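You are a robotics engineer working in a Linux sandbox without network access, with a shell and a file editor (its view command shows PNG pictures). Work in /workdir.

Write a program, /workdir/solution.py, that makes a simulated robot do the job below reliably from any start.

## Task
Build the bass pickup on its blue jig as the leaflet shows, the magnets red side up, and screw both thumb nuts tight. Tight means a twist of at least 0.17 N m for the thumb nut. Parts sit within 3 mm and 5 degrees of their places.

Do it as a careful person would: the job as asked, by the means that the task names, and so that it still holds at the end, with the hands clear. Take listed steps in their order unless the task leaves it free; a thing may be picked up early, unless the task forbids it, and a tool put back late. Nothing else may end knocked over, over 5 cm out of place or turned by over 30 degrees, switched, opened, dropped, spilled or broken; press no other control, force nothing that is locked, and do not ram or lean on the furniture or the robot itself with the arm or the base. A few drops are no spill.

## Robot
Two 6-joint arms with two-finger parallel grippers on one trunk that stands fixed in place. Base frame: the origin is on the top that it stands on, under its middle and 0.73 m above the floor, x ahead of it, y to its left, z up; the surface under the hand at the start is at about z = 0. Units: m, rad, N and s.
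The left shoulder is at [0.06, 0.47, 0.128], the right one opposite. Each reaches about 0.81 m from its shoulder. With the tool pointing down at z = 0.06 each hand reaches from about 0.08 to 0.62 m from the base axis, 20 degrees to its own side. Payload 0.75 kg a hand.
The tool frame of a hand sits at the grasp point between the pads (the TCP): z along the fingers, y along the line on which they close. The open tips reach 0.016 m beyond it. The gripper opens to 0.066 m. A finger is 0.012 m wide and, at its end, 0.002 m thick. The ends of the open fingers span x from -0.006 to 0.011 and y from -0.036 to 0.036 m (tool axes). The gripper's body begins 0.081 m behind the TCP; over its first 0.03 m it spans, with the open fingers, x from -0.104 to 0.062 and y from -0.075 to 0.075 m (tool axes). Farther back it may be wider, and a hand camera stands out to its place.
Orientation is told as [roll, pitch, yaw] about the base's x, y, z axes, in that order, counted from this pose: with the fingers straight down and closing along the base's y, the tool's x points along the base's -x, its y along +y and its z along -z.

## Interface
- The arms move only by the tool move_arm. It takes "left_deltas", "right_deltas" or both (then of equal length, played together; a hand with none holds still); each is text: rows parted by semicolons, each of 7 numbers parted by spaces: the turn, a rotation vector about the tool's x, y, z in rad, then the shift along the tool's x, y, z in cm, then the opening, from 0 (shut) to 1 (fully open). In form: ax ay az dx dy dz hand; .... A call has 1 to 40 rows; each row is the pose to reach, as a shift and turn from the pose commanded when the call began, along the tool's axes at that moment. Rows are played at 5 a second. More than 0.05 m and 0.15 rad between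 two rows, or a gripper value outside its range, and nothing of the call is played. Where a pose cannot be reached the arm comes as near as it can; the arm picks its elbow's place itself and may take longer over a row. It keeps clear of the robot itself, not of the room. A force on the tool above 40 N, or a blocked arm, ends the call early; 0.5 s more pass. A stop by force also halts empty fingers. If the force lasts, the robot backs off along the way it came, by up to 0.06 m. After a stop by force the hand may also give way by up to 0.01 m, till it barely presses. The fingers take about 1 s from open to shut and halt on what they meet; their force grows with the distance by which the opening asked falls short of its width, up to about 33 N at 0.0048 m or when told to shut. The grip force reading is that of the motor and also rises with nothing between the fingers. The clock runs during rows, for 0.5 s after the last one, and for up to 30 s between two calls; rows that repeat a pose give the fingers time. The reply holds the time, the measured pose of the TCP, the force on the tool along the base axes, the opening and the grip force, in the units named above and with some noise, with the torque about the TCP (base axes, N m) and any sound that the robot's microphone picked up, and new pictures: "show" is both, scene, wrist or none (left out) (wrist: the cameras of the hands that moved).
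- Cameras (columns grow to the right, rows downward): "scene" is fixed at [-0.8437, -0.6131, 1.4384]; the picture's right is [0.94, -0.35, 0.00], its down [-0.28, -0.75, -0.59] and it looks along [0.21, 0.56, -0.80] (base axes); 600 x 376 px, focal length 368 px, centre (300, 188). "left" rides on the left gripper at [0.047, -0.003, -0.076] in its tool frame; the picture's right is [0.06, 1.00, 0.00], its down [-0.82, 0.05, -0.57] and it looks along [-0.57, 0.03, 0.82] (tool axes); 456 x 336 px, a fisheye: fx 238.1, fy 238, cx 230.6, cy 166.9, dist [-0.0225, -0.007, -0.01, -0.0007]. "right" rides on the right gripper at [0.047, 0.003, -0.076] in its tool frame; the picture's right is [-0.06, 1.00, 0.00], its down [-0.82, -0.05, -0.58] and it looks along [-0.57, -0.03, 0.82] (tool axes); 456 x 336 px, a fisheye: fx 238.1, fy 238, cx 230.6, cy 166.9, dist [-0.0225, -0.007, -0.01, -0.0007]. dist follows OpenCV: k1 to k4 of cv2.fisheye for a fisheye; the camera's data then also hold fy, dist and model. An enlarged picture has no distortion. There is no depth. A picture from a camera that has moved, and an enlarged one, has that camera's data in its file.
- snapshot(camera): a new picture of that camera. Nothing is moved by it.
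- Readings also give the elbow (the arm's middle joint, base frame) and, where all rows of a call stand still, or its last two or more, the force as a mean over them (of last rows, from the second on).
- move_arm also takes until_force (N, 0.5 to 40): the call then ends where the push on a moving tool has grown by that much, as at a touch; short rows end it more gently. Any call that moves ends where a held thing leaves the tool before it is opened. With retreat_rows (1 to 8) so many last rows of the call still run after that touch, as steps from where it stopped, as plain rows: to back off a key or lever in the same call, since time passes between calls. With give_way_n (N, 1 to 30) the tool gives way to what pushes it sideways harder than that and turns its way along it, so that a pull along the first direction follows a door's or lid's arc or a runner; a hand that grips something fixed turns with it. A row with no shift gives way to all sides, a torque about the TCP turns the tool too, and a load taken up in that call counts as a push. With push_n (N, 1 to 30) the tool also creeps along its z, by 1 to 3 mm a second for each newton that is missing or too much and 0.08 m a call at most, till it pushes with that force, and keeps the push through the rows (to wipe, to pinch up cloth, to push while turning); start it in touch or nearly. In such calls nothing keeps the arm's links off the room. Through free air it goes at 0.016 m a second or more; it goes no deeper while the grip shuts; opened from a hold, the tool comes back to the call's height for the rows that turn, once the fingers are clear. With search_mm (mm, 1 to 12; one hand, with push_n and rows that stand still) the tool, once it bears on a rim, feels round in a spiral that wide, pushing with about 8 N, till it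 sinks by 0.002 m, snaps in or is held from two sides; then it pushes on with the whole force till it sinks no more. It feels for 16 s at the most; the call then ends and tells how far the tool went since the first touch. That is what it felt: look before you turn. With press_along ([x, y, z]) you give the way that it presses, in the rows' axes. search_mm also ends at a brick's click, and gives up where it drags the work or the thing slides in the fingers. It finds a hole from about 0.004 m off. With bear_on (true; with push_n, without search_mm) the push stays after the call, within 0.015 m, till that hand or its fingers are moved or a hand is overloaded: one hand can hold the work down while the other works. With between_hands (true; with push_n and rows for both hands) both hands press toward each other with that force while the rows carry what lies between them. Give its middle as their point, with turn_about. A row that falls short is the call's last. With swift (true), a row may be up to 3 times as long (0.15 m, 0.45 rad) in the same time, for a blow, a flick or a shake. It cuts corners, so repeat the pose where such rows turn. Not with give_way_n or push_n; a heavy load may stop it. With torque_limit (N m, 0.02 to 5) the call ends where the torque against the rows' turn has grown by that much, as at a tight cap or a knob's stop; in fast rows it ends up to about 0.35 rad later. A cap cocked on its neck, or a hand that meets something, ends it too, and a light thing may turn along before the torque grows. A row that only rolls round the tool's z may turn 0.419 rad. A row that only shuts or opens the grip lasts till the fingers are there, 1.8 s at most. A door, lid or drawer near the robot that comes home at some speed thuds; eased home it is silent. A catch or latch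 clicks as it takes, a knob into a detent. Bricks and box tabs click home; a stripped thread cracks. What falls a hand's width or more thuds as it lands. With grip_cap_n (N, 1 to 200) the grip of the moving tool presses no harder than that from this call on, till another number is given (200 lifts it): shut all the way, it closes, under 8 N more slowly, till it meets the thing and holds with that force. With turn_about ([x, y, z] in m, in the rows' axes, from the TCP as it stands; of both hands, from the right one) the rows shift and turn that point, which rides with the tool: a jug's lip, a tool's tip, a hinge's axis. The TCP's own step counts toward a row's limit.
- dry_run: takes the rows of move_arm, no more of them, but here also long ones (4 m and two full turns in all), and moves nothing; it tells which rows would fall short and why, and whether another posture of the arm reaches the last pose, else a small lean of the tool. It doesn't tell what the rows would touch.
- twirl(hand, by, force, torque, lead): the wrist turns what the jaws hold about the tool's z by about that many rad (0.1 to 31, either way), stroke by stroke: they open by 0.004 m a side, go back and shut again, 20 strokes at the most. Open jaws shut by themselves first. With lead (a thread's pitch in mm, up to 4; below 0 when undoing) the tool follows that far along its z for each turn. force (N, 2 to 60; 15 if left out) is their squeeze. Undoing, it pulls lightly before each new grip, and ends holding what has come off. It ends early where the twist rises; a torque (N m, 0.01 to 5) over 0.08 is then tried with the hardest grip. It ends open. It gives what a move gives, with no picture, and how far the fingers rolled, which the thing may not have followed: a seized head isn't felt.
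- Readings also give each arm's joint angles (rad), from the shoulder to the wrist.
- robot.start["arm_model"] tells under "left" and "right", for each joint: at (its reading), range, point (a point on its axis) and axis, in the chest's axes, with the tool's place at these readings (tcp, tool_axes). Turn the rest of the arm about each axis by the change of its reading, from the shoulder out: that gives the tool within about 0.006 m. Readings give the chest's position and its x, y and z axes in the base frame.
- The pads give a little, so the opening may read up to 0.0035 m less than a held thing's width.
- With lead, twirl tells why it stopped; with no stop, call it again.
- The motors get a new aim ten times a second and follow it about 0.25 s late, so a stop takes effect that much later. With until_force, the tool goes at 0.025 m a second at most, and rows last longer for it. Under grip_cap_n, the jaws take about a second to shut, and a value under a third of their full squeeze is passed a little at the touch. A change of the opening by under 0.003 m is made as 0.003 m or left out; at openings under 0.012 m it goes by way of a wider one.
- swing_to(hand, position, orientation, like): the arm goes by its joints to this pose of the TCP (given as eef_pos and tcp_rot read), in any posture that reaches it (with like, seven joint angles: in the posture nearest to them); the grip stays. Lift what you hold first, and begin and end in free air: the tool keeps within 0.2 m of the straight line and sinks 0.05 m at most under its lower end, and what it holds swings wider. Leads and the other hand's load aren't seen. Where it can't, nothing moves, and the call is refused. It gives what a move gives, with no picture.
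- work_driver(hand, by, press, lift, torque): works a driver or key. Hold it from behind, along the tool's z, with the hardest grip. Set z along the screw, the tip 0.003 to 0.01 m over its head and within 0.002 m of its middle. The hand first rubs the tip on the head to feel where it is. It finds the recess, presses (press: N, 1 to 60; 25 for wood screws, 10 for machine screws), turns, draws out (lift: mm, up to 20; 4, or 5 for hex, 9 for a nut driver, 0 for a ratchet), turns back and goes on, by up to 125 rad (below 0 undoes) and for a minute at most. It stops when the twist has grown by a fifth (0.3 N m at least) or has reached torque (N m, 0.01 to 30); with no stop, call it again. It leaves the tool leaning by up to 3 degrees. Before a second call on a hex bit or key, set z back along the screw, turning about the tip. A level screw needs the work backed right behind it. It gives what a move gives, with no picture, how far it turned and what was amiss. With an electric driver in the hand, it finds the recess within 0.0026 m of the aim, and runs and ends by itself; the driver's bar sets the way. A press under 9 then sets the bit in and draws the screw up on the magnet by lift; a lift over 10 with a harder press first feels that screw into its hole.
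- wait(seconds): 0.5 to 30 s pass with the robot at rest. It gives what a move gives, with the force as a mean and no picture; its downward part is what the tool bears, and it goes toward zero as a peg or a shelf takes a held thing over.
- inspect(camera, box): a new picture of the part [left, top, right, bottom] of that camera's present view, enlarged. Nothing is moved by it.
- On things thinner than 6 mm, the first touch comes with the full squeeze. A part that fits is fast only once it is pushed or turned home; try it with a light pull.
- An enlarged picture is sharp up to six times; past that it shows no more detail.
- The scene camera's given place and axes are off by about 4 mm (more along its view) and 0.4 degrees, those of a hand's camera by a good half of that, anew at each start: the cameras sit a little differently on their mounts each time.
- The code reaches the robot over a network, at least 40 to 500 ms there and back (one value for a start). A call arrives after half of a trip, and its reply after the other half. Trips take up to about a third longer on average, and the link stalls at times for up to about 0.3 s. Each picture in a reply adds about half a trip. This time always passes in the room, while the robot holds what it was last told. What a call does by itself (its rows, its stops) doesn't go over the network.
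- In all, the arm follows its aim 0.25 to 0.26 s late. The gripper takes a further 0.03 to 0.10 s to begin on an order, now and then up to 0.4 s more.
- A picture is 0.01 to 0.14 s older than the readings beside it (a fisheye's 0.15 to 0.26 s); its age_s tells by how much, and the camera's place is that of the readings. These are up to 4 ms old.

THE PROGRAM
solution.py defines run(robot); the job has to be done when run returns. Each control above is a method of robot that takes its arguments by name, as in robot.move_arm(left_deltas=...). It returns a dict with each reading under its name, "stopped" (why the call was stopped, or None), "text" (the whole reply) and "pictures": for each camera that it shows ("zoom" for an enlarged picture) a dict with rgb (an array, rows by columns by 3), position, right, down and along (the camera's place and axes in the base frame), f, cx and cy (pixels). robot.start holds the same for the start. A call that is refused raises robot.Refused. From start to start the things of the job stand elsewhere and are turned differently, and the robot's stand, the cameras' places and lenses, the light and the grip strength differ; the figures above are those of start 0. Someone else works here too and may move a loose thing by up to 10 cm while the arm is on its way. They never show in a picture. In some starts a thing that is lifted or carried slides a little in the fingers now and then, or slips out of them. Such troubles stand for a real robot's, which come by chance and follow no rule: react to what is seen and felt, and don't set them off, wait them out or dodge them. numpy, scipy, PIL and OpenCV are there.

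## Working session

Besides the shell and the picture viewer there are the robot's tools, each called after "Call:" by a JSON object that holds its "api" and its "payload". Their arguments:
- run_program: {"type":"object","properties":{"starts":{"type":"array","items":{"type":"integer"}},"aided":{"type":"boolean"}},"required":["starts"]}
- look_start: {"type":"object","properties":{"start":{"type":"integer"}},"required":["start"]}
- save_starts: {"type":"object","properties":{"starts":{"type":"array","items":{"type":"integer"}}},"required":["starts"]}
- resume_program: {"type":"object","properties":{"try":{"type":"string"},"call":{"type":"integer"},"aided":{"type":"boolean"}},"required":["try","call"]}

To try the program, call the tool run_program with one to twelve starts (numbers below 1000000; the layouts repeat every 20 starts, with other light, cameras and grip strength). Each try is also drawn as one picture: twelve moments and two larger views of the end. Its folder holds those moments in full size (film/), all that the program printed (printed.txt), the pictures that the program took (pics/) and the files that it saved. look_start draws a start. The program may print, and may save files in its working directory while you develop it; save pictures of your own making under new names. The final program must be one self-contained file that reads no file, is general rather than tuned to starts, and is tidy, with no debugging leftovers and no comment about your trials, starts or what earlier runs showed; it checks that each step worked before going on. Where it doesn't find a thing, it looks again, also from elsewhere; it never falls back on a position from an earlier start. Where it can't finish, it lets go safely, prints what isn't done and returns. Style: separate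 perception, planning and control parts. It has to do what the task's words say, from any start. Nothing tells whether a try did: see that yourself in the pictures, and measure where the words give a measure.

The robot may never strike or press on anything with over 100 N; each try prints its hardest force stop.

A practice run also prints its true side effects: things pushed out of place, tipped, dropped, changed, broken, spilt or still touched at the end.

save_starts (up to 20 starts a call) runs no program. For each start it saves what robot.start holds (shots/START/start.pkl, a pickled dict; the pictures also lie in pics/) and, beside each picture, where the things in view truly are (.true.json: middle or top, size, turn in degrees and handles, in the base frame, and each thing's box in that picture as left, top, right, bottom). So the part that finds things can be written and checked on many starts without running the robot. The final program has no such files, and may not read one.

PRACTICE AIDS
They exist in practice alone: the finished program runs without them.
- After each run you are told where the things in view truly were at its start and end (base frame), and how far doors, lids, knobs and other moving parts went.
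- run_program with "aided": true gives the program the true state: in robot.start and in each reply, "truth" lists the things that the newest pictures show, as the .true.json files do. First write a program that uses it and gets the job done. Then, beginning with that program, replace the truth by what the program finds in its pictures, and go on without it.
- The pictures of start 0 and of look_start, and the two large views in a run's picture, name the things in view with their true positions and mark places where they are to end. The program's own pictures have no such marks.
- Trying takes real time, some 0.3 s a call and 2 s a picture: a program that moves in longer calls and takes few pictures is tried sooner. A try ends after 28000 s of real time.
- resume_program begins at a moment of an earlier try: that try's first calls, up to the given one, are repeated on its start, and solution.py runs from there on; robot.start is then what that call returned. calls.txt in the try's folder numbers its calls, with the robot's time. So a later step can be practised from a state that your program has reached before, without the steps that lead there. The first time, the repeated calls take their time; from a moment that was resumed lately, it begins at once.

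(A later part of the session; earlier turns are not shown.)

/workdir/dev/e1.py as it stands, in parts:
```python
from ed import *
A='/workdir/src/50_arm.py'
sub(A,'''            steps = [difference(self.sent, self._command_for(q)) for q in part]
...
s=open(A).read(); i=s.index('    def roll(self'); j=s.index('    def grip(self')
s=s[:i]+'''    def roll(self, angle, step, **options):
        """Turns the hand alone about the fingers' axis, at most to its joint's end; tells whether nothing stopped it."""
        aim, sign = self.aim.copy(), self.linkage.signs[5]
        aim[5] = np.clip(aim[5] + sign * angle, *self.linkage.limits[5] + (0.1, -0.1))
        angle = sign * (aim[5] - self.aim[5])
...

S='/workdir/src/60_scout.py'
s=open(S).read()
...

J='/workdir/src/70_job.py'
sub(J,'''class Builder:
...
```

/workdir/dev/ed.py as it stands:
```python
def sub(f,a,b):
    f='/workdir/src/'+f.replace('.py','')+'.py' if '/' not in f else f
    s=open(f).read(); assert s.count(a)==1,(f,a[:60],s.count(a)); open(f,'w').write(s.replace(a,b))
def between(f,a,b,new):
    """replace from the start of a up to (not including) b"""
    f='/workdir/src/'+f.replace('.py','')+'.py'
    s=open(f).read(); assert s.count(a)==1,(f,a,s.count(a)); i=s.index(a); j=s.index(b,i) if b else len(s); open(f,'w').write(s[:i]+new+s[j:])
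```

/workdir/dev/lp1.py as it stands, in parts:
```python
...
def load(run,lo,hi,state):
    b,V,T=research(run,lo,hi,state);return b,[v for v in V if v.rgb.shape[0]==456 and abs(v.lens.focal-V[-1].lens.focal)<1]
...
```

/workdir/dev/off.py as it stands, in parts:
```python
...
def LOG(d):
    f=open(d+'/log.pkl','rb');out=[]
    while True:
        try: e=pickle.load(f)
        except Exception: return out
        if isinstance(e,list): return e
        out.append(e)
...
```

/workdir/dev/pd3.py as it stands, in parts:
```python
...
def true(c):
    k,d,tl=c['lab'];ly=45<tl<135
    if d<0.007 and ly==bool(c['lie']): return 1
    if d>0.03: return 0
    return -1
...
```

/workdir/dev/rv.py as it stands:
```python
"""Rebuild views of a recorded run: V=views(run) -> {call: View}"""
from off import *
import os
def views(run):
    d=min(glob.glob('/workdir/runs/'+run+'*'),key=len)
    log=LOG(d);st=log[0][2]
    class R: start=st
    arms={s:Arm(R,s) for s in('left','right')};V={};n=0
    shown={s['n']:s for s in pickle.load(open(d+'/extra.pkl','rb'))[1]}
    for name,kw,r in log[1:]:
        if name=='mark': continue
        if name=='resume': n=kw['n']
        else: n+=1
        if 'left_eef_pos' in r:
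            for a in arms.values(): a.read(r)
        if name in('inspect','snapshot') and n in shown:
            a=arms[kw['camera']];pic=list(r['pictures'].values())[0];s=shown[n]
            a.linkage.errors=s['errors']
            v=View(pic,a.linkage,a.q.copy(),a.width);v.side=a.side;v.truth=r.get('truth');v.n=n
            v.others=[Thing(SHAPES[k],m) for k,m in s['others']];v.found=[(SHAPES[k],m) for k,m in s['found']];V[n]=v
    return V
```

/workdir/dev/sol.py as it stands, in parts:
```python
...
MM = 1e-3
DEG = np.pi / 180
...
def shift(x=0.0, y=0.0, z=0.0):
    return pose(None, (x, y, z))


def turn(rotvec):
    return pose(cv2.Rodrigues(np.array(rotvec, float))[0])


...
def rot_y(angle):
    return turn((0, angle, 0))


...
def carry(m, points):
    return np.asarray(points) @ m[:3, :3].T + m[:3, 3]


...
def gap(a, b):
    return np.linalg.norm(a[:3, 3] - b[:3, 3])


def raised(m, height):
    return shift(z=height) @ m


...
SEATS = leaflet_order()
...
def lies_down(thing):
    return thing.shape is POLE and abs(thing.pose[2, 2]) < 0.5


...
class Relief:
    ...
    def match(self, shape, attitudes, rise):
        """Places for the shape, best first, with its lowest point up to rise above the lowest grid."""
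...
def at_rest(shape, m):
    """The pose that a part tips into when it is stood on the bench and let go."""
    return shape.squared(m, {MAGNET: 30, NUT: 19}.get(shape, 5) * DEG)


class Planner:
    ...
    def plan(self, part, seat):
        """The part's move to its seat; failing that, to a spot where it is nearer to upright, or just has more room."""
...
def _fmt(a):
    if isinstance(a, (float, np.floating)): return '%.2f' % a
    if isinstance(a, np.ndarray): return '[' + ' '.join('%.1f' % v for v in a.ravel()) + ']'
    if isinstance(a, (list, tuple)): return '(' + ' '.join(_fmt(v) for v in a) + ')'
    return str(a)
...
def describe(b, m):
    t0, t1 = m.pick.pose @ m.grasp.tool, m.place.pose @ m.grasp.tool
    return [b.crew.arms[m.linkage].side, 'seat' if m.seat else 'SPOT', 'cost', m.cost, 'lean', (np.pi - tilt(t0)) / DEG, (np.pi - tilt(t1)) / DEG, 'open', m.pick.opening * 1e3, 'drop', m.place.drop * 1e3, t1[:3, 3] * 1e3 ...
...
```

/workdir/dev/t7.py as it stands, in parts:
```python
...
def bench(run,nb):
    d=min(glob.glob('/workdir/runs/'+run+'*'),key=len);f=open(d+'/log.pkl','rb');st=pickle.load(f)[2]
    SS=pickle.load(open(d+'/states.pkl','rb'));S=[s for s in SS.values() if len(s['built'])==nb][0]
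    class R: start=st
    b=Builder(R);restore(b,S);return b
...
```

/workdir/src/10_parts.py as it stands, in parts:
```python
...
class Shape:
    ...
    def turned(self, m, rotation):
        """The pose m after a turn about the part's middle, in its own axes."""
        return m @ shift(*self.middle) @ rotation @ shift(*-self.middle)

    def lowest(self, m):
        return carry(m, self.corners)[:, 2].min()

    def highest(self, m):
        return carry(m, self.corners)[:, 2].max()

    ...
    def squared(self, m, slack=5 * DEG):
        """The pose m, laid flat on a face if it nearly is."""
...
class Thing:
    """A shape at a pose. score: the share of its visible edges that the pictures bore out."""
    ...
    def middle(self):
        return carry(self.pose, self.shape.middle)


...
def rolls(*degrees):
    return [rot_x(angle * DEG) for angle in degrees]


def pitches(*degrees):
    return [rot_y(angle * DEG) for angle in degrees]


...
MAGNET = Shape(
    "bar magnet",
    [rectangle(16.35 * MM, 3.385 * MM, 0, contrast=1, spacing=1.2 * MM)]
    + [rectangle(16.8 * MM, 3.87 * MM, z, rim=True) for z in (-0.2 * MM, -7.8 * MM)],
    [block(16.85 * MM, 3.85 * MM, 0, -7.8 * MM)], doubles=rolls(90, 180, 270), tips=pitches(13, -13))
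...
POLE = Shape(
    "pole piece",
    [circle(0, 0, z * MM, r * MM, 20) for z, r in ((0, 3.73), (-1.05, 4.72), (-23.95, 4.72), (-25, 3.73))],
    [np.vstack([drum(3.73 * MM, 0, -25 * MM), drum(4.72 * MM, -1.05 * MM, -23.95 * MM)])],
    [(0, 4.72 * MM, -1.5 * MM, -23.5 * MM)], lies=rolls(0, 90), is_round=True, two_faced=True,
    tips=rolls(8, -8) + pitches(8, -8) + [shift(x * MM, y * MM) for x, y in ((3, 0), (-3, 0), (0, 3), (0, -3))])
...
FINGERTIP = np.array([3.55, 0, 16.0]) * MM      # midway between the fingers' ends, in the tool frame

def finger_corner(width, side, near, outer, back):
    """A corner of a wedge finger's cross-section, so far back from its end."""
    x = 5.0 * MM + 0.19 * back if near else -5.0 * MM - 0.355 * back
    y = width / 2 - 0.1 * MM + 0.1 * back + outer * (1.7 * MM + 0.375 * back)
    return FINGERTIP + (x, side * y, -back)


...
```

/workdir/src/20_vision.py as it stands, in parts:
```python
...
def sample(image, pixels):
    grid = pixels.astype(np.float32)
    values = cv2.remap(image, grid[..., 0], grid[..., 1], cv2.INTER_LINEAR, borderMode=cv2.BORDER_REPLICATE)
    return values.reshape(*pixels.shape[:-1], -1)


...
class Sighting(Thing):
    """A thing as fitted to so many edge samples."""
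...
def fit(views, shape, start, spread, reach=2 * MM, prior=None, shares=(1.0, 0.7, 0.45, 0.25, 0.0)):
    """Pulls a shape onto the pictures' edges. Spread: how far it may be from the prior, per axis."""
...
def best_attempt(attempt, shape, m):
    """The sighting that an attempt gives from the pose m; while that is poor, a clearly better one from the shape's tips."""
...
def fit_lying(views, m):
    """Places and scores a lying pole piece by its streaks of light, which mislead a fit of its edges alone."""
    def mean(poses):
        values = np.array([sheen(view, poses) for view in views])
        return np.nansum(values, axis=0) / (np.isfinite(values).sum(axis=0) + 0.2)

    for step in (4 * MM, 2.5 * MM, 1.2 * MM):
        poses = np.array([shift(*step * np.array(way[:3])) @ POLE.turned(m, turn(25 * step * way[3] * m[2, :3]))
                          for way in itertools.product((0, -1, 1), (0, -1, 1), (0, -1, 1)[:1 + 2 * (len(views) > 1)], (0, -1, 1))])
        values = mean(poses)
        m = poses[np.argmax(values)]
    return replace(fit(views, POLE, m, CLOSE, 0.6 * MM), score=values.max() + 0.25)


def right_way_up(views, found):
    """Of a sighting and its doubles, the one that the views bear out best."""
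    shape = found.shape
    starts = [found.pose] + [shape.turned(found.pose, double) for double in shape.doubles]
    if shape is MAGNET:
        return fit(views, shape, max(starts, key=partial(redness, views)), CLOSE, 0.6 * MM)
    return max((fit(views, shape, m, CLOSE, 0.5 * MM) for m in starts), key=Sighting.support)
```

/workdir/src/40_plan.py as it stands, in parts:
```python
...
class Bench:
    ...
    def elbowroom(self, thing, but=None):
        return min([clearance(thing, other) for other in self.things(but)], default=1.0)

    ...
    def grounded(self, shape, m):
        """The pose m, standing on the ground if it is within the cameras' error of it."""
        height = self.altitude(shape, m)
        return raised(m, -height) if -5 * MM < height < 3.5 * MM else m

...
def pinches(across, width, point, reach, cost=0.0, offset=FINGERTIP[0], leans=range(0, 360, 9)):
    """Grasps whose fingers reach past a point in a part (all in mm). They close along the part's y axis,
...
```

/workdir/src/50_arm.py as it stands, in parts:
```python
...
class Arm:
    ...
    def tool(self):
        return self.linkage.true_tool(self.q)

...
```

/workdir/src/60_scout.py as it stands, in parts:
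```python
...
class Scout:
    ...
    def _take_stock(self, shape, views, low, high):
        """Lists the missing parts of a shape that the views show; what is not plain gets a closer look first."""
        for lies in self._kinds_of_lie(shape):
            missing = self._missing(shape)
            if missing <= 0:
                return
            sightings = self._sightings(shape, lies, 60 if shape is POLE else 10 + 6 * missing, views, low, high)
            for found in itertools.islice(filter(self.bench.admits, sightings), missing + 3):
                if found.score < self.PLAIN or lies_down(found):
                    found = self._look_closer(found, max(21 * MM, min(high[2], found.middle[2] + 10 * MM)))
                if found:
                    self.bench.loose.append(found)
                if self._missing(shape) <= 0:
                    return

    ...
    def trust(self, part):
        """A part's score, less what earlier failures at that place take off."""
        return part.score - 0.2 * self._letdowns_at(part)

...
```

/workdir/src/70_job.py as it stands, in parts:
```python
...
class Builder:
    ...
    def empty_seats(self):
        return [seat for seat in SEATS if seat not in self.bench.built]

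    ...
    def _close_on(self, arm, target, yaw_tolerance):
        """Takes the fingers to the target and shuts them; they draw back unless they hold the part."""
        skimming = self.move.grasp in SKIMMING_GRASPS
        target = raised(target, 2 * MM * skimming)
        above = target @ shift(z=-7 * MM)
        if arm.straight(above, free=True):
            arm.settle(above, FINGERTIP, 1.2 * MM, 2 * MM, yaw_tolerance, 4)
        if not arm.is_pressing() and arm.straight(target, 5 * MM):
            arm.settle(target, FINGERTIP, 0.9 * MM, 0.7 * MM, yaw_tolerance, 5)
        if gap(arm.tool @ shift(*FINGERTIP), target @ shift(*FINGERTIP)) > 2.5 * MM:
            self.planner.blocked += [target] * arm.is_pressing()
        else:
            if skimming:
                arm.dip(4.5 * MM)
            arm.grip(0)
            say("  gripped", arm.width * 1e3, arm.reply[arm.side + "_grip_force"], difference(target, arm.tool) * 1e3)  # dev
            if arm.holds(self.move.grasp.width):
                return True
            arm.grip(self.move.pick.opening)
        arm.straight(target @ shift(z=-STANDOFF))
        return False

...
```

```bash
cd /workdir; sed -n 200,312p src/20_vision.py
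```

```text
            step = -covariance @ (slopes.T @ (weights * miss) + away / spread ** 2)
        m = m @ nudge(step)
    hits = np.clip(clear - 1, 0, 1) * np.exp(-0.5 * (misses(m) / 0.9) ** 2)
    return Sighting(shape, m, float(hits.mean()), len(hits), covariance)


def slide(view, shape, poses, span, blur=1.0):
    """Of these poses, each shifted across the picture by up to span, the one that suits it best."""
    scale = view.scale_at(poses[0][:3, 3])
    stride = max(1, int(blur))
    ticks = np.arange(-int(span * scale / stride), int(span * scale / stride) + 1) * stride
    border = ticks[-1] + 1
    grain = cv2.GaussianBlur(view.tones(shape.tone).grain, (0, 0), blur)
    grain = cv2.copyMakeBorder(grain, border, border, border, border, cv2.BORDER_CONSTANT)
    best, best_pose = -np.inf, poses[0]
    for m in poses:
        edges = view.edges_of(shape, m)
        at, normal = view.trace(edges, m)
        merit = np.zeros((len(ticks), len(ticks)), np.float32)
        for (x, y), (nx, ny) in zip(np.round(at).astype(int) + 1, normal):
            patch = grain[y:y + 2 * border - 1:stride, x:x + 2 * border - 1:stride]
            merit += patch @ np.float32([nx * nx - ny * ny, 2 * nx * ny])
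        row, column = np.unravel_index(np.argmax(merit), merit.shape)
        if merit[row, column] / (len(edges) + 30) > best:
            best = merit[row, column] / (len(edges) + 30)
            best_pose = shift(*view.camera[:3, :2] @ (ticks[column], ticks[row]) / scale) @ m
    return best_pose


LOOSE = np.r_[[0.02] * 3, [0.1] * 3]
ROUGH = np.r_[[4 * MM] * 3, [0.15] * 3]
SLACK = np.r_[[1.5 * MM] * 3, [0.01] * 3]
CLOSE = np.r_[[0.7 * MM] * 3, [0.01] * 3]


def acquire(view, shape, rough, span, swing=0.0, axis=UP, spread=LOOSE, blur=2.0):
    """Fits a shape that may be off by this span, and by this swing about an axis."""
    turns = np.linspace(-swing, swing, 1 + 2 * round(swing / 0.035))
    slid = slide(view, shape, [shape.turned(rough, turn(a * axis @ rough[:3, :3])) for a in turns], span, blur)
    reach = np.clip(7 / view.scale_at(slid[:3, 3]), 1.2 * MM, 3 * MM)
    return max((fit([view], shape, fit([view], shape, m, spread, reach).pose, spread, reach / 3) for m in (slid, rough)),
               key=Sighting.support)


def clearly_best(found, rivals):
    """The sighting, unless one of its rivals is clearly better."""
    rival = max(rivals, key=Sighting.merit, default=found)
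    return rival if rival.merit() > found.merit() + 0.04 else found


def best_attempt(attempt, shape, m):
    """The sighting that an attempt gives from the pose m; while that is poor, a clearly better one from the shape's tips."""
    def climb(start):
        found = attempt(start)
        for _ in range(2):
            again = attempt(found.pose) if 0.25 < found.score < 0.8 else found
            if again.merit() < found.merit() + 0.02:
                break
            found = again
        return found

    best = climb(m)
    for _ in range(0 if stands_up(Thing(shape, m)) else 2):
        best = clearly_best(best, (climb(shape.turned(m, tip)) for tip in shape.tips if best.score < 0.8))
        m = best.pose
    return best


def spread_at(m, along, height, tip, swing):
    """Spreads along and about a pose's own axes, from those along and about the base's."""
    return np.sqrt(np.r_[np.square([along, along, height]) @ m[:3, :3] ** 2, np.square([tip, tip, swing]) @ m[:3, :3] ** 2])


def redness(views, m):
    """How red the top of a magnet at this pose shows: 1 to -1 from each view that sees it."""
    points = carry(m, [(x * MM, 0, 0.1 * MM) for x in np.linspace(-14, 14, 15)])
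    votes = 0.0
    for view in views:
        seen = view.sees(points)
        if unit(view.eye - m[:3, 3]) @ m[:3, 2] > 0.25 and seen.sum() > 3:
            red, green, blue = np.median(sample(view.rgb, view.pixels(points[seen])[None])[0], axis=0)
            votes += np.clip(8 * (red - max(green, blue)) / (red + 10) - 2.2, -1, 1)
    return votes


def tint(views, thing):
    """How much brighter (in logarithms) and how much yellower than its surroundings a thing shows."""
    shape, contrasts = thing.shape, []
    for view in views:
        inside, around = (carry(thing.pose, shape.middle + scale * (shape.skin - shape.middle)) for scale in (0.5, 2.5))
        seen = view.sees(inside) & view.sees(around)
        if seen.sum() > 8:
            colours = np.log(sample(view.rgb, view.pixels(np.array([inside[seen], around[seen]]))) + 4.0)
            contrasts.append((1, -1) @ np.median(colours @ np.array([(0, 1, 0), (0, 1, -1)]).T, axis=1))
    return np.median(contrasts, axis=0) if contrasts else np.zeros(2)


def stands_up(thing):
    return thing.shape is POLE and abs(thing.pose[2, 2]) > 0.9


def end_face(view, m):
    """How well the upper end of a standing pole piece shows, or None if it is hidden. Its flanks only mirror the board."""
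    m = m if m[2, 2] > 0 else POLE.turned(m, rot_x(np.pi))
    rings = POLE.edges[POLE.edges[:, 2] > -2 * MM]
    if view.sees(carry(m, rings[:, :3])).mean() < 0.8:
        return None
    return view.hits(POLE, rings, m).reshape(2, -1).max(axis=0).mean() - 0.05


def lies_down(thing):
    return thing.shape is POLE and abs(thing.pose[2, 2]) < 0.5
```

```bash
cd /workdir/dev; cat > t9.py <<'E'
from rv import *
import re
for run in ['023_start23','023_start31','023_start32','023_start33','023_start36','023_start37','023_start38','025_start55']:
    d='/workdir/runs/'+run;log=LOG(d);F={};n=0
    for name,kw,r in log[1:]:
        if name=='mark': continue
        n+=1
        if name=='move_arm':
            side='left' if 'left_deltas' in kw else 'right';F[n]=(r[side+'_ft_force'][2],kw[side+'_deltas'].count(';')+1)
    z=[];bad=[];mv=''
    for l in open(d+'/dev.txt'):
        if 'MOVE' in l: mv=l.split()[3]
        m=re.match(r'\[(\d+) \d+s\]\s+settle (\d+) (\w+)',l)
        if m:
            n,k=int(m[1]),int(m[2]);ns=[j for j in range(n-k-1,n+1) if j in F][-(k+1):]
            z+=[F[j][0] for j in ns];bad+=[(j,mv,F[j][0],m[3]) for j in ns if F[j][0]>7]
    print(run,len(z),np.percentile(z,[0,5,50,95,100]).round(1),bad[:12])
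E
python3 t9.py
```

```text
023_start23 216 [-2.1 -1.4 -0.4  0.7  1.5] []
023_start31 268 [-2.3 -1.3 -0.3  0.9  3.3] []
023_start32 229 [-2.1 -1.2 -0.3  0.8  1.2] []
023_start33 212 [-2.3 -1.5 -0.3  0.7  9.9] [(273, 'wound', 9.9, 'True')]
023_start36 245 [-2.6 -1.4 -0.4  0.9  1.8] []
023_start37 275 [-2.3 -1.3 -0.3  0.8  3.6] []
023_start38 263 [-2.7 -1.6 -0.4  0.8  2.1] []
025_start55 245 [-2.  -1.4 -0.5  0.6  1.6] []
```

```bash
cd /workdir; python3 build.py final; python3 dev/lint.py; awk 'length>130{print FILENAME": "FNR": "length": "$0}' solution.py; wc solution.py; grep -n -i -E "say\(|show\(|checkpoint|SLIPS|_tb|_sys|nut_yaws|describe|self.last" solution.py; cat src/35_calib.py
```

```text
unused local spins twins 234
unused local step fit_lying 764
unused local most _stencil 822
unused local errors misses 1051
unused local places misses 1051
unused local top admits 1119
unused local mark _spaced 1537
unused local swing straight 1557
unused local lead dip 1599
unused local facing survey 1793
unused local side _views_around 1808
unused local sunk _sightings 1868
unused local wanted assemble 2256
unknown attrs ['Refused', 'equations', 'inspect', 'move_arm', 'simplices', 'snapshot', 'start', 'swing_to', 'total', 'x']
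long lines [319, 553, 758, 772, 902, 945, 1125, 1204, 1302, 1358, 1532, 1879, 2030, 2082, 2428]
solution.py: 319: 133: PROPPED = rolls(0, 18, -18, 34, -34) + pitches(11, -11, 20, -20)      # how a broad part may lie: flat, or with one side on something
solution.py: 553: 136:         return cv2.warpPerspective(image, lens @ self.from_base[:3] @ grid, (size, size), flags=cv2.INTER_LINEAR | cv2.WARP_INVERSE_MAP)
solution.py: 758: 136:     streaks = (sample(view.tones(POLE.tone).bold_grain, pixels) @ np.c_[y * y - x * x, -2 * x * y][..., None]).reshape(-1, *along.shape)
solution.py: 772: 131:                           for way in itertools.product((0, -1, 1), (0, -1, 1), (0, -1, 1)[:1 + 2 * (len(views) > 1)], (0, -1, 1))])
solution.py: 902: 134:     return rank([max(found, best_attempt(attempt, shape, found.pose), key=Sighting.merit) for found in sightings[:3]] + sightings[3:])
solution.py: 945: 131:         self.upper, self.fore, self.hand = np.linalg.norm(np.diff([self.shoulder, elbow, wrist, self.tool[:3, 3]], axis=0), axis=1)
solution.py: 1125: 131:         holed = [seat for seat in self.built if seat.shape is not thing.shape and seat.shape.highest(self.jig @ seat.offset) < top]
solution.py: 1204: 134:     POLE: pinches(0, 9.5, (0, 0, -6), 1.8, 1, leans=range(60, 91, 6)) + pinches(0, 9.5, (0, 0, -6), 1.8, 1, leans=range(-90, -59, 6)),
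solution.py: 1302: 132:         spots = [spot for spot in self.bench.free_spots if self.bench.elbowroom(Thing(POLE, shift(*spot, 37 * MM)), part) > 18 * MM]
solution.py: 1358: 132:         cost += 4 * sum(gap(tool @ shift(*FINGERTIP), other @ shift(*FINGERTIP)) < 9 * MM and abs(tool[:3, 1] @ other[:3, 1]) > 0.94
solution.py: 1532: 139:         drift = 0.6 * surprise * (pulled | slipped) + np.sign(surprise) * (1e-3 * (pulled > slipped) + 0.5 * self.LAG * (slipped > pulled))
solution.py: 1879: 137:             found.pose = self.bench.grounded(shape, shape.squared(right_way_up(views, found).pose, (14 if shape is MAGNET else 8) * DEG))
solution.py: 2030: 140:             higher = [fit([view], seat.shape, raised(m, rise), spread, 1.2 * MM) for rise in np.arange(2 * MM, seat.entry + 2 * MM, 2 * MM)]
solution.py: 2082: 141:         return np.array([(x, 0, 0) for x in (-half, half)]) + shape.middle + self.offset[2, :3] * (shape.lowest(np.eye(4)) - shape.middle[2])
solution.py: 2428: 139:         print("Not finished: %s. Not built in: %s." % (trouble, ", ".join(seat.shape.name for seat in builder.empty_seats()) or "nothing"))
  2429  15215 120652 solution.py
1437:    A joint comes to rest anywhere in a band around its aim, and slips by some millirad once it


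TOPS = {FRAME: BOARD_TOP + REST_HEIGHT + 8 * MM, HOLDER: HOLDER_TOP, JIG: JIG_TOP}


@dataclass
class Record:
    """A shape's pose in the frame of the camera that saw it."""
    view: View
    shape: Shape
    relative: np.ndarray
    weight: np.ndarray

    def miss(self, errors, places):
        """From where it is seen to where it is; the fingers are where the tool is."""
        tool = self.view.linkage.true_tool(self.view.q, errors)
        return difference(tool @ self.view.linkage.true_mount(errors) @ self.relative, places.get(self.shape, tool))


class Calibration:
    """Finds the arms' errors from sightings of the fingers and of level things at rest."""

    FLOOR = np.diag(np.r_[[0.15 * MM] * 3, [1e-3] * 3] ** 2)

    def __init__(self, linkages):
        self.linkages = linkages
        self.records = []
        self.places = {}

    def add(self, view, sighting):
        weight = np.linalg.inv(np.linalg.cholesky(sighting.covariance / 4 + self.FLOOR))
        self.records.append(Record(view, sighting.shape, view.from_base @ sighting.pose, weight))

    def solve(self):
        """Sets the linkages' errors and refines the places, whose heights are taken as known."""
        size = len(Linkage.SPREAD) * len(self.linkages)

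        def unpack(x):
            errors = Linkage.EXPECTED + x[:size].reshape(len(self.linkages), -1) * Linkage.SPREAD
            moves = x[size:].reshape(-1, 4) * (0.1, 0.1, 0.3 * MM, 0.5)
            places = {shape: shift(*move[:2], move[2] + TOPS[shape] - m[2, 3]) @ m @ rot_z(move[3])
                      for (shape, m), move in zip(self.places.items(), moves)}
            return dict(zip(self.linkages, errors)), places

        def misses(x):
            errors, places = unpack(x)
            return np.concatenate([x] + [record.weight @ record.miss(errors[record.view.linkage], places)
                                         for record in self.records])

        x = least_squares(misses, np.zeros(size + 4 * len(self.places)), x_scale=20, max_nfev=4).x
        errors, self.places = unpack(least_squares(misses, x, loss="cauchy", f_scale=2.5, max_nfev=6).x)
        for linkage in self.linkages:
            linkage.errors = errors[linkage]

    def agreeing(self, first):
        """How many of the records from this one on fit the solution."""
        return sum(np.linalg.norm(record.miss(record.view.linkage.errors, self.places)[:3]) < 3 * MM
                   for record in self.records[first:])
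```

```bash
cd /workdir; python3 - <<'E'
import sys;sys.path.insert(0,'dev')
from ed import sub
sub('src/10_parts.py','''PROPPED = rolls(0, 18, -18, 34, -34) + pitches(11, -11, 20, -20)      # how a broad part may lie: flat, or with one side on something
''','''# How a broad part may lie: flat, or with one side on something.
PROPPED = rolls(0, 18, -18, 34, -34) + pitches(11, -11, 20, -20)
''')
f='src/20_vision.py'
sub(f,'''        return cv2.warpPerspective(image, lens @ self.from_base[:3] @ grid, (size, size), flags=cv2.INTER_LINEAR | cv2.WARP_INVERSE_MAP)
''','''        warp = lens @ self.from_base[:3] @ grid
        return cv2.warpPerspective(image, warp, (size, size), flags=cv2.INTER_LINEAR | cv2.WARP_INVERSE_MAP)
''')
sub(f,'''    streaks = (sample(view.tones(POLE.tone).bold_grain, pixels) @ np.c_[y * y - x * x, -2 * x * y][..., None]).reshape(-1, *along.shape)
''','''    grain = sample(view.tones(POLE.tone).bold_grain, pixels)
    streaks = (grain @ np.c_[y * y - x * x, -2 * x * y][..., None]).reshape(-1, *along.shape)
''')
sub(f,'''    for step in (4 * MM, 2.5 * MM, 1.2 * MM):
        poses = np.array([shift(*step * np.array(way[:3])) @ POLE.turned(m, turn(25 * step * way[3] * m[2, :3]))
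                          for way in itertools.product((0, -1, 1), (0, -1, 1), (0, -1, 1)[:1 + 2 * (len(views) > 1)], (0, -1, 1))])
''','''    ways = (0, -1, 1)
    moves = np.array(list(itertools.product(ways, ways, ways if len(views) > 1 else [0], ways)))
    for step in (4 * MM, 2.5 * MM, 1.2 * MM):
        poses = np.array([shift(*move[:3]) @ POLE.turned(m, turn(25 * move[3] * m[2, :3])) for move in step * moves])
''')
sub('src/25_search.py','''    return rank([max(found, best_attempt(attempt, shape, found.pose), key=Sighting.merit) for found in sightings[:3]] + sightings[3:])
''','''    polished = [max(found, best_attempt(attempt, shape, found.pose), key=Sighting.merit) for found in sightings[:3]]
    return rank(polished + sightings[3:])
''')
sub('src/30_kin.py','''        self.upper, self.fore, self.hand = np.linalg.norm(np.diff([self.shoulder, elbow, wrist, self.tool[:3, 3]], axis=0), axis=1)
''','''        links = np.diff([self.shoulder, elbow, wrist, self.tool[:3, 3]], axis=0)
        self.upper, self.fore, self.hand = np.linalg.norm(links, axis=1)
''')
f='src/40_plan.py'
sub(f,'''        holed = [seat for seat in self.built if seat.shape is not thing.shape and seat.shape.highest(self.jig @ seat.offset) < top]
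''','''        holed = [seat for seat in self.built
                 if seat.shape is not thing.shape and seat.shape.highest(self.jig @ seat.offset) < top]
''')
sub(f,'''    POLE: pinches(0, 9.5, (0, 0, -6), 1.8, 1, leans=range(60, 91, 6)) + pinches(0, 9.5, (0, 0, -6), 1.8, 1, leans=range(-90, -59, 6)),
''','''    POLE: pinches(0, 9.5, (0, 0, -6), 1.8, 1, leans=[*range(60, 91, 6), *range(-90, -59, 6)]),
''')
sub(f,'''        spots = [spot for spot in self.bench.free_spots if self.bench.elbowroom(Thing(POLE, shift(*spot, 37 * MM)), part) > 18 * MM]
''','''        spots = [spot for spot in self.bench.free_spots
                 if self.bench.elbowroom(Thing(POLE, shift(*spot, 37 * MM)), part) > 18 * MM]
''')
sub(f,'''        cost += 4 * sum(gap(tool @ shift(*FINGERTIP), other @ shift(*FINGERTIP)) < 9 * MM and abs(tool[:3, 1] @ other[:3, 1]) > 0.94
                        for other in self.blocked)
''','''        cost += 4 * sum(tip_gap(tool, other) < 9 * MM and abs(tool[:3, 1] @ other[:3, 1]) > 0.94 for other in self.blocked)
''')
sub('src/10_parts.py','''

def finger_corner(''','''

def tip_gap(a, b):
    """How far apart the fingertips are at these two tool poses."""
    return np.linalg.norm(carry(a, FINGERTIP) - carry(b, FINGERTIP))


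def finger_corner(''')
sub('src/70_job.py','gap(arm.tool @ shift(*FINGERTIP), target @ shift(*FINGERTIP)) > 2.5 * MM','tip_gap(arm.tool, target) > 2.5 * MM')
sub('src/50_arm.py','''        drift = 0.6 * surprise * (pulled | slipped) + np.sign(surprise) * (1e-3 * (pulled > slipped) + 0.5 * self.LAG * (slipped > pulled))
''','''        at_odds = 1e-3 * (pulled > slipped) + 0.5 * self.LAG * (slipped > pulled)
        drift = 0.6 * surprise * (pulled | slipped) + np.sign(surprise) * at_odds
''')
f='src/60_scout.py'
sub(f,'''            found.pose = self.bench.grounded(shape, shape.squared(right_way_up(views, found).pose, (14 if shape is MAGNET else 8) * DEG))
''','''            flat = shape.squared(right_way_up(views, found).pose, (14 if shape is MAGNET else 8) * DEG)
            found.pose = self.bench.grounded(shape, flat)
''')
sub(f,'''            higher = [fit([view], seat.shape, raised(m, rise), spread, 1.2 * MM) for rise in np.arange(2 * MM, seat.entry + 2 * MM, 2 * MM)]
''','''            rises = np.arange(2 * MM, seat.entry + 2 * MM, 2 * MM)
            higher = [fit([view], seat.shape, raised(m, rise), spread, 1.2 * MM) for rise in rises]
''')
f='src/70_job.py'
sub(f,'''        return np.array([(x, 0, 0) for x in (-half, half)]) + shape.middle + self.offset[2, :3] * (shape.lowest(np.eye(4)) - shape.middle[2])
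''','''        underside = shape.middle + self.offset[2, :3] * (shape.lowest(np.eye(4)) - shape.middle[2])
        return underside + [(-half, 0, 0), (half, 0, 0)]
''')
sub(f,'''        print("Not finished: %s. Not built in: %s." % (trouble, ", ".join(seat.shape.name for seat in builder.empty_seats()) or "nothing"))
''','''        left_out = ", ".join(seat.shape.name for seat in builder.empty_seats()) or "nothing"
        print("Not finished: %s. Not built in: %s." % (trouble, left_out))
''')
E
python3 build.py final; python3 dev/lint.py | tail -2; python3 -c "import solution"; python3 build.py; cd dev; time python3 t1.py 5 4 2 6
```

```text
unknown attrs ['Refused', 'equations', 'inspect', 'move_arm', 'simplices', 'snapshot', 'start', 'swing_to', 'total', 'x']
long lines []
 stock pole piece 4 ((0.62 166 -233 12) (0.56 166 -240 13) (0.39 152 -239 13) (0.34 201 -191 62))
 stock pole piece 4 ((0.53 166 -234 15) (0.42 152 -239 13) (0.41 167 -250 14))
 stock pole piece 4 ((0.76 159 -236 6) (0.76 160 -235 7) (0.75 160 -235 6))
025_start41 views 4 10s []
  part [ 159. -236.    6.] up [0. 1. 0.] score 0.76 plan 12.1s None
  unseen ()
 stock bar magnet 4 ((0.87 419 193 16) (0.79 414 197 16) (0.40 414 186 16) (0.35 398 206 16))
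025_start44 views 4 3s [([417.0, 194.0, 16.0], -38.0, 90)]
  part [419. 193.  16.] up [-0. -1.  0.] score 0.87 plan 8.3s (left SPOT cost 0.17 lean 0.05 0.05 open 48.00 drop 0.00 [211.2 41.3 32.7])
  unseen ()
 stock spacer frame 4 ((0.89 338 130 42) (0.60 337 148 35) (0.53 338 112 47) (0.42 338 94 52))
025_start49 views 4 17s [([332.0, 123.0, 43.0], -90.0, 16)]
  part [338. 130.  42.] up [-0.27  0.01  0.96] score 0.89 plan 0.1s (left seat cost 2.41 lean 24.75 9.00 open 64.00 drop 0.00 [327.2 50.4 59.3])
 stock pole piece 4 ((0.34 183 -42 25) (0.30 182 -36 75) (0.25 217 -62 95) (-0.09 189 -31 93))
 stock pole piece 4 ((0.51 198 -43 25) (0.38 184 -42 25))
 stock pole piece 4 ((0.69 191 -52 17))
025_start45 views 4 9s []
  part [191. -52.  17.] up [-0.  1. -0.] score 0.69 plan 1.8s (right SPOT cost 4.37 lean 15.00 0.00 open 14.50 drop 0.00 [237.8 -71.0 30.8])
real	0m34.342s
user	1m2.004s
sys	0m0.905s
```

```bash
cd /workdir/dev; cat > t10.py <<'E'
from t7 import *
from collections import Counter
for nb in (6,9,13):
    b=bench('025_start41',nb);B=b.bench;P=b.planner;seat=SEATS[nb]
    print([(p.shape.name[:4],np.round(p.middle*1e3).astype(int).tolist(),round(p.score,2)) for p in B.loose if np.linalg.norm(p.middle[:2]-(.16,-.236))<.15])
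    B.loose=[p for p in B.loose if np.linalg.norm(p.middle[:2]-(.16,-.236))>.02]
    m=shift(.159,-.236,.0047)@rot_y(np.pi/2)@shift(*-POLE.middle);p=Thing(POLE,m);B.loose.append(p);C=Counter()
    for name in('_over_part','_over_spot','_over_seat','_to_seat'):
        def w(f,name=name):
            def g(*a):
                t=time.process_time();r=f(*a);C[name,r is not None]+=1;C[name,'t']+=time.process_time()-t;return r
            return g
        setattr(P,name,w(getattr(P,name)))
    for k in range(4):
        t=time.process_time();C.clear();mv=P.plan(p,seat);print(nb,round(time.process_time()-t,1),mv and sol._fmt(describe(b,mv)),{k:round(v,1) for k,v in C.items()})
        if not mv or mv.seat: break
        p.pose=B.grounded(POLE,at_rest(POLE,mv.place.pose))
E
python3 t10.py; python3 - <<'E'
import json,glob
for f in glob.glob('/workdir/shots/1/pics/*scene*.true.json')[:1]:
    T=json.load(open(f));T=T if isinstance(T,list) else T.get('things',T)
    for t in T:
        if 'pole' in t['name']: print({k:v for k,v in t.items() if k!='box'})
E
```

```text
[('pole', [160, -161, 13], np.float64(0.75)), ('pole', [277, -244, 25], np.float64(0.65)), ('pole', [166, -233, 12], np.float64(0.61))]
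6 0.6 (right SPOT cost 1.77 lean 15.00 0.00 open 23.50 drop 0.00 [230.5 35.9 30.8]) {('_over_part', False): 1819, ('_over_part', 't'): 0.3, ('_to_seat', False): 1, ('_to_seat', 't'): 0.0, ('_over_part', True): 12, ('_over_spot', False): 50, ('_over_spot', 't'): 0.6, ('_over_spot', True): 2}
6 0.4 (right seat cost 6.34 lean 36.00 54.00 open 23.50 drop 8.60 [337.2 55.2 72.7]) {('_over_part', False): 261, ('_over_part', 't'): 0.0, ('_over_part', True): 5, ('_over_seat', False): 25, ('_over_seat', 't'): 0.4, ('_over_seat', True): 18, ('_to_seat', True): 1, ('_to_seat', 't'): 0.4}
[('pole', [166, -232, 10], np.float64(0.65))]
9 0.7 (right SPOT cost 1.76 lean 15.00 0.00 open 23.50 drop 0.00 [230.3 36.0 30.8]) {('_over_part', False): 2045, ('_over_part', 't'): 0.3, ('_to_seat', False): 1, ('_to_seat', 't'): 0.0, ('_over_part', True): 12, ('_over_spot', False): 51, ('_over_spot', 't'): 0.7, ('_over_spot', True): 2}
9 0.5 (right seat cost 6.34 lean 36.00 54.00 open 23.50 drop 8.60 [313.5 38.8 72.7]) {('_over_part', False): 234, ('_over_part', 't'): 0.0, ('_over_part', True): 5, ('_over_seat', False): 26, ('_over_seat', 't'): 0.4, ('_over_seat', True): 17, ('_to_seat', True): 1, ('_to_seat', 't'): 0.5}
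[('pole', [166, -232, 10], np.float64(0.65))]
13 0.7 (right SPOT cost 1.76 lean 15.00 0.00 open 23.50 drop 0.00 [230.3 36.0 30.8]) {('_over_part', False): 1809, ('_over_part', 't'): 0.4, ('_to_seat', False): 1, ('_to_seat', 't'): 0.0, ('_over_part', True): 12, ('_over_spot', False): 48, ('_over_spot', 't'): 0.8, ('_over_spot', True): 2}
13 0.7 (right seat cost 6.35 lean 36.00 54.00 open 23.50 drop 8.60 [301.7 1.3 72.7]) {('_over_part', False): 249, ('_over_part', 't'): 0.0, ('_over_part', True): 5, ('_over_seat', False): 21, ('_over_seat', 't'): 0.6, ('_over_seat', True): 20, ('_to_seat', True): 1, ('_to_seat', 't'): 0.7}
{'name': 'pole piece', 'centre': [0.384, 0.105, 0.025], 'size': [0.01, 0.01, 0.025], 'yaw': -54.0, 'tilt': 0, 'foot_top_z': [0.012, 0.037]}
{'name': 'pole piece', 'centre': [0.16, -0.163, 0.013], 'size': [0.01, 0.01, 0.025], 'yaw': -49.0, 'tilt': 0, 'foot_top_z': [0.0, 0.025]}
{'name': 'pole piece', 'centre': [0.275, -0.247, 0.025], 'size': [0.01, 0.01, 0.025], 'yaw': 171.0, 'tilt': 0, 'foot_top_z': [0.012, 0.037]}
{'name': 'pole piece', 'centre': [0.157, -0.238, 0.005], 'size': [0.01, 0.01, 0.025], 'yaw': 88.0, 'tilt': 90, 'foot_top_z': [-0.002, 0.011]}
{'name': 'pole piece', 'centre': [0.398, -0.28, 0.025], 'size': [0.01, 0.01, 0.025], 'yaw': -69.0, 'tilt': 0, 'foot_top_z': [0.012, 0.037]}
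{'name': 'pole piece', 'centre': [0.422, 0.108, 0.025], 'size': [0.01, 0.01, 0.025], 'yaw': 178.0, 'tilt': 0, 'foot_top_z': [0.012, 0.037]}
{'name': 'pole piece', 'centre': [0.467, -0.307, 0.025], 'size': [0.01, 0.01, 0.025], 'yaw': 66.0, 'tilt': 0, 'foot_top_z': [0.012, 0.037]}
{'name': 'pole piece', 'centre': [0.305, -0.165, 0.025], 'size': [0.01, 0.01, 0.025], 'yaw': -85.0, 'tilt': 0, 'foot_top_z': [0.012, 0.037]}
```

```bash
cd /workdir; python3 - <<'E'
import sys;sys.path.insert(0,'dev')
from ed import sub
sub('src/60_scout.py','if found.score < self.PLAIN or lies_down(found):','if self.trust(found) < self.PLAIN or lies_down(found):')
E
grep -E "MOVE pole.*\[16[0-9].* -23" -A8 runs/025_start41/dev.txt | cut -c1-200 | head -60
```

```text
[313 570s] MOVE pole piece 7 [166.3 -233.3 12.0] (right seat cost 0.35 lean 9.00 9.00 open 23.50 drop 6.24 [305.8 61.2 74.8])
[316 577s]   sight pole piece 0.24 62 [0.2 0.1 -1.2 0.0 -0.0 0.0]
[326 597s]  stock pole piece 4 ((0.84 275 -246 25) (0.50 284 -242 17))
[326 597s]  stock pole piece 4 ((0.53 151 -239 13) (0.65 166 -232 10) (0.41 81 -345 21) (0.40 163 -217 13))
[335 624s]  stock pole piece 4 ((0.57 165 -239 13) (0.44 165 -250 9) (0.40 150 -239 13))
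[343 641s]  stock pole piece 0 ()
[353 658s]  stock pole piece 4 ((0.36 163 -218 13))
[353 658s]  stock pole piece 4 ((0.47 159 -242 7) (0.42 183 -338 17) (0.38 175 -330 11) (0.36 269 -172 18))
[362 686s]  stock pole piece 4 ((0.60 160 -237 7) (0.44 168 -255 8) (0.44 160 -246 4))
--
[570 1182s] MOVE pole piece 13 [165.5 -231.6 9.9] (right seat cost 0.13 lean 0.00 0.00 open 23.50 drop 5.50 [311.8 8.8 75.5])
[572 1198s]   sight pole piece 0.21 77 [0.2 0.5 -0.3 0.5 0.7 0.1]
[572 1198s] === STATE 13 real 2291
[572 1198s]   NO PLAN (([332.0 8.9 54.0] 0.01))
[583 1233s]  stock pickup cover 4 ((0.86 442 -17 20) (0.57 447 1 20))
[583 1233s]  stock pole piece 4 ((0.49 331 91 64) (0.37 328 74 63) (0.34 316 36 64) (0.33 340 -21 55))
[592 1261s]  stock pole piece 4 ((0.42 330 92 58) (0.36 340 93 57))
[601 1284s]  stock pole piece 4 ((0.41 328 83 61))
[610 1306s]  stock pole piece 4 ()
```

```bash
cd /workdir; python3 build.py limit=5100 tries=14; python3 -c "import solution"; rm -rf /tmp/src_0415; cp -r src /tmp/src_0415; ps aux | grep python | grep -v grep | wc -l; df -h /workdir | tail -1
```

```text
1
/dev/vda        252G   11G   71G  13% /
```

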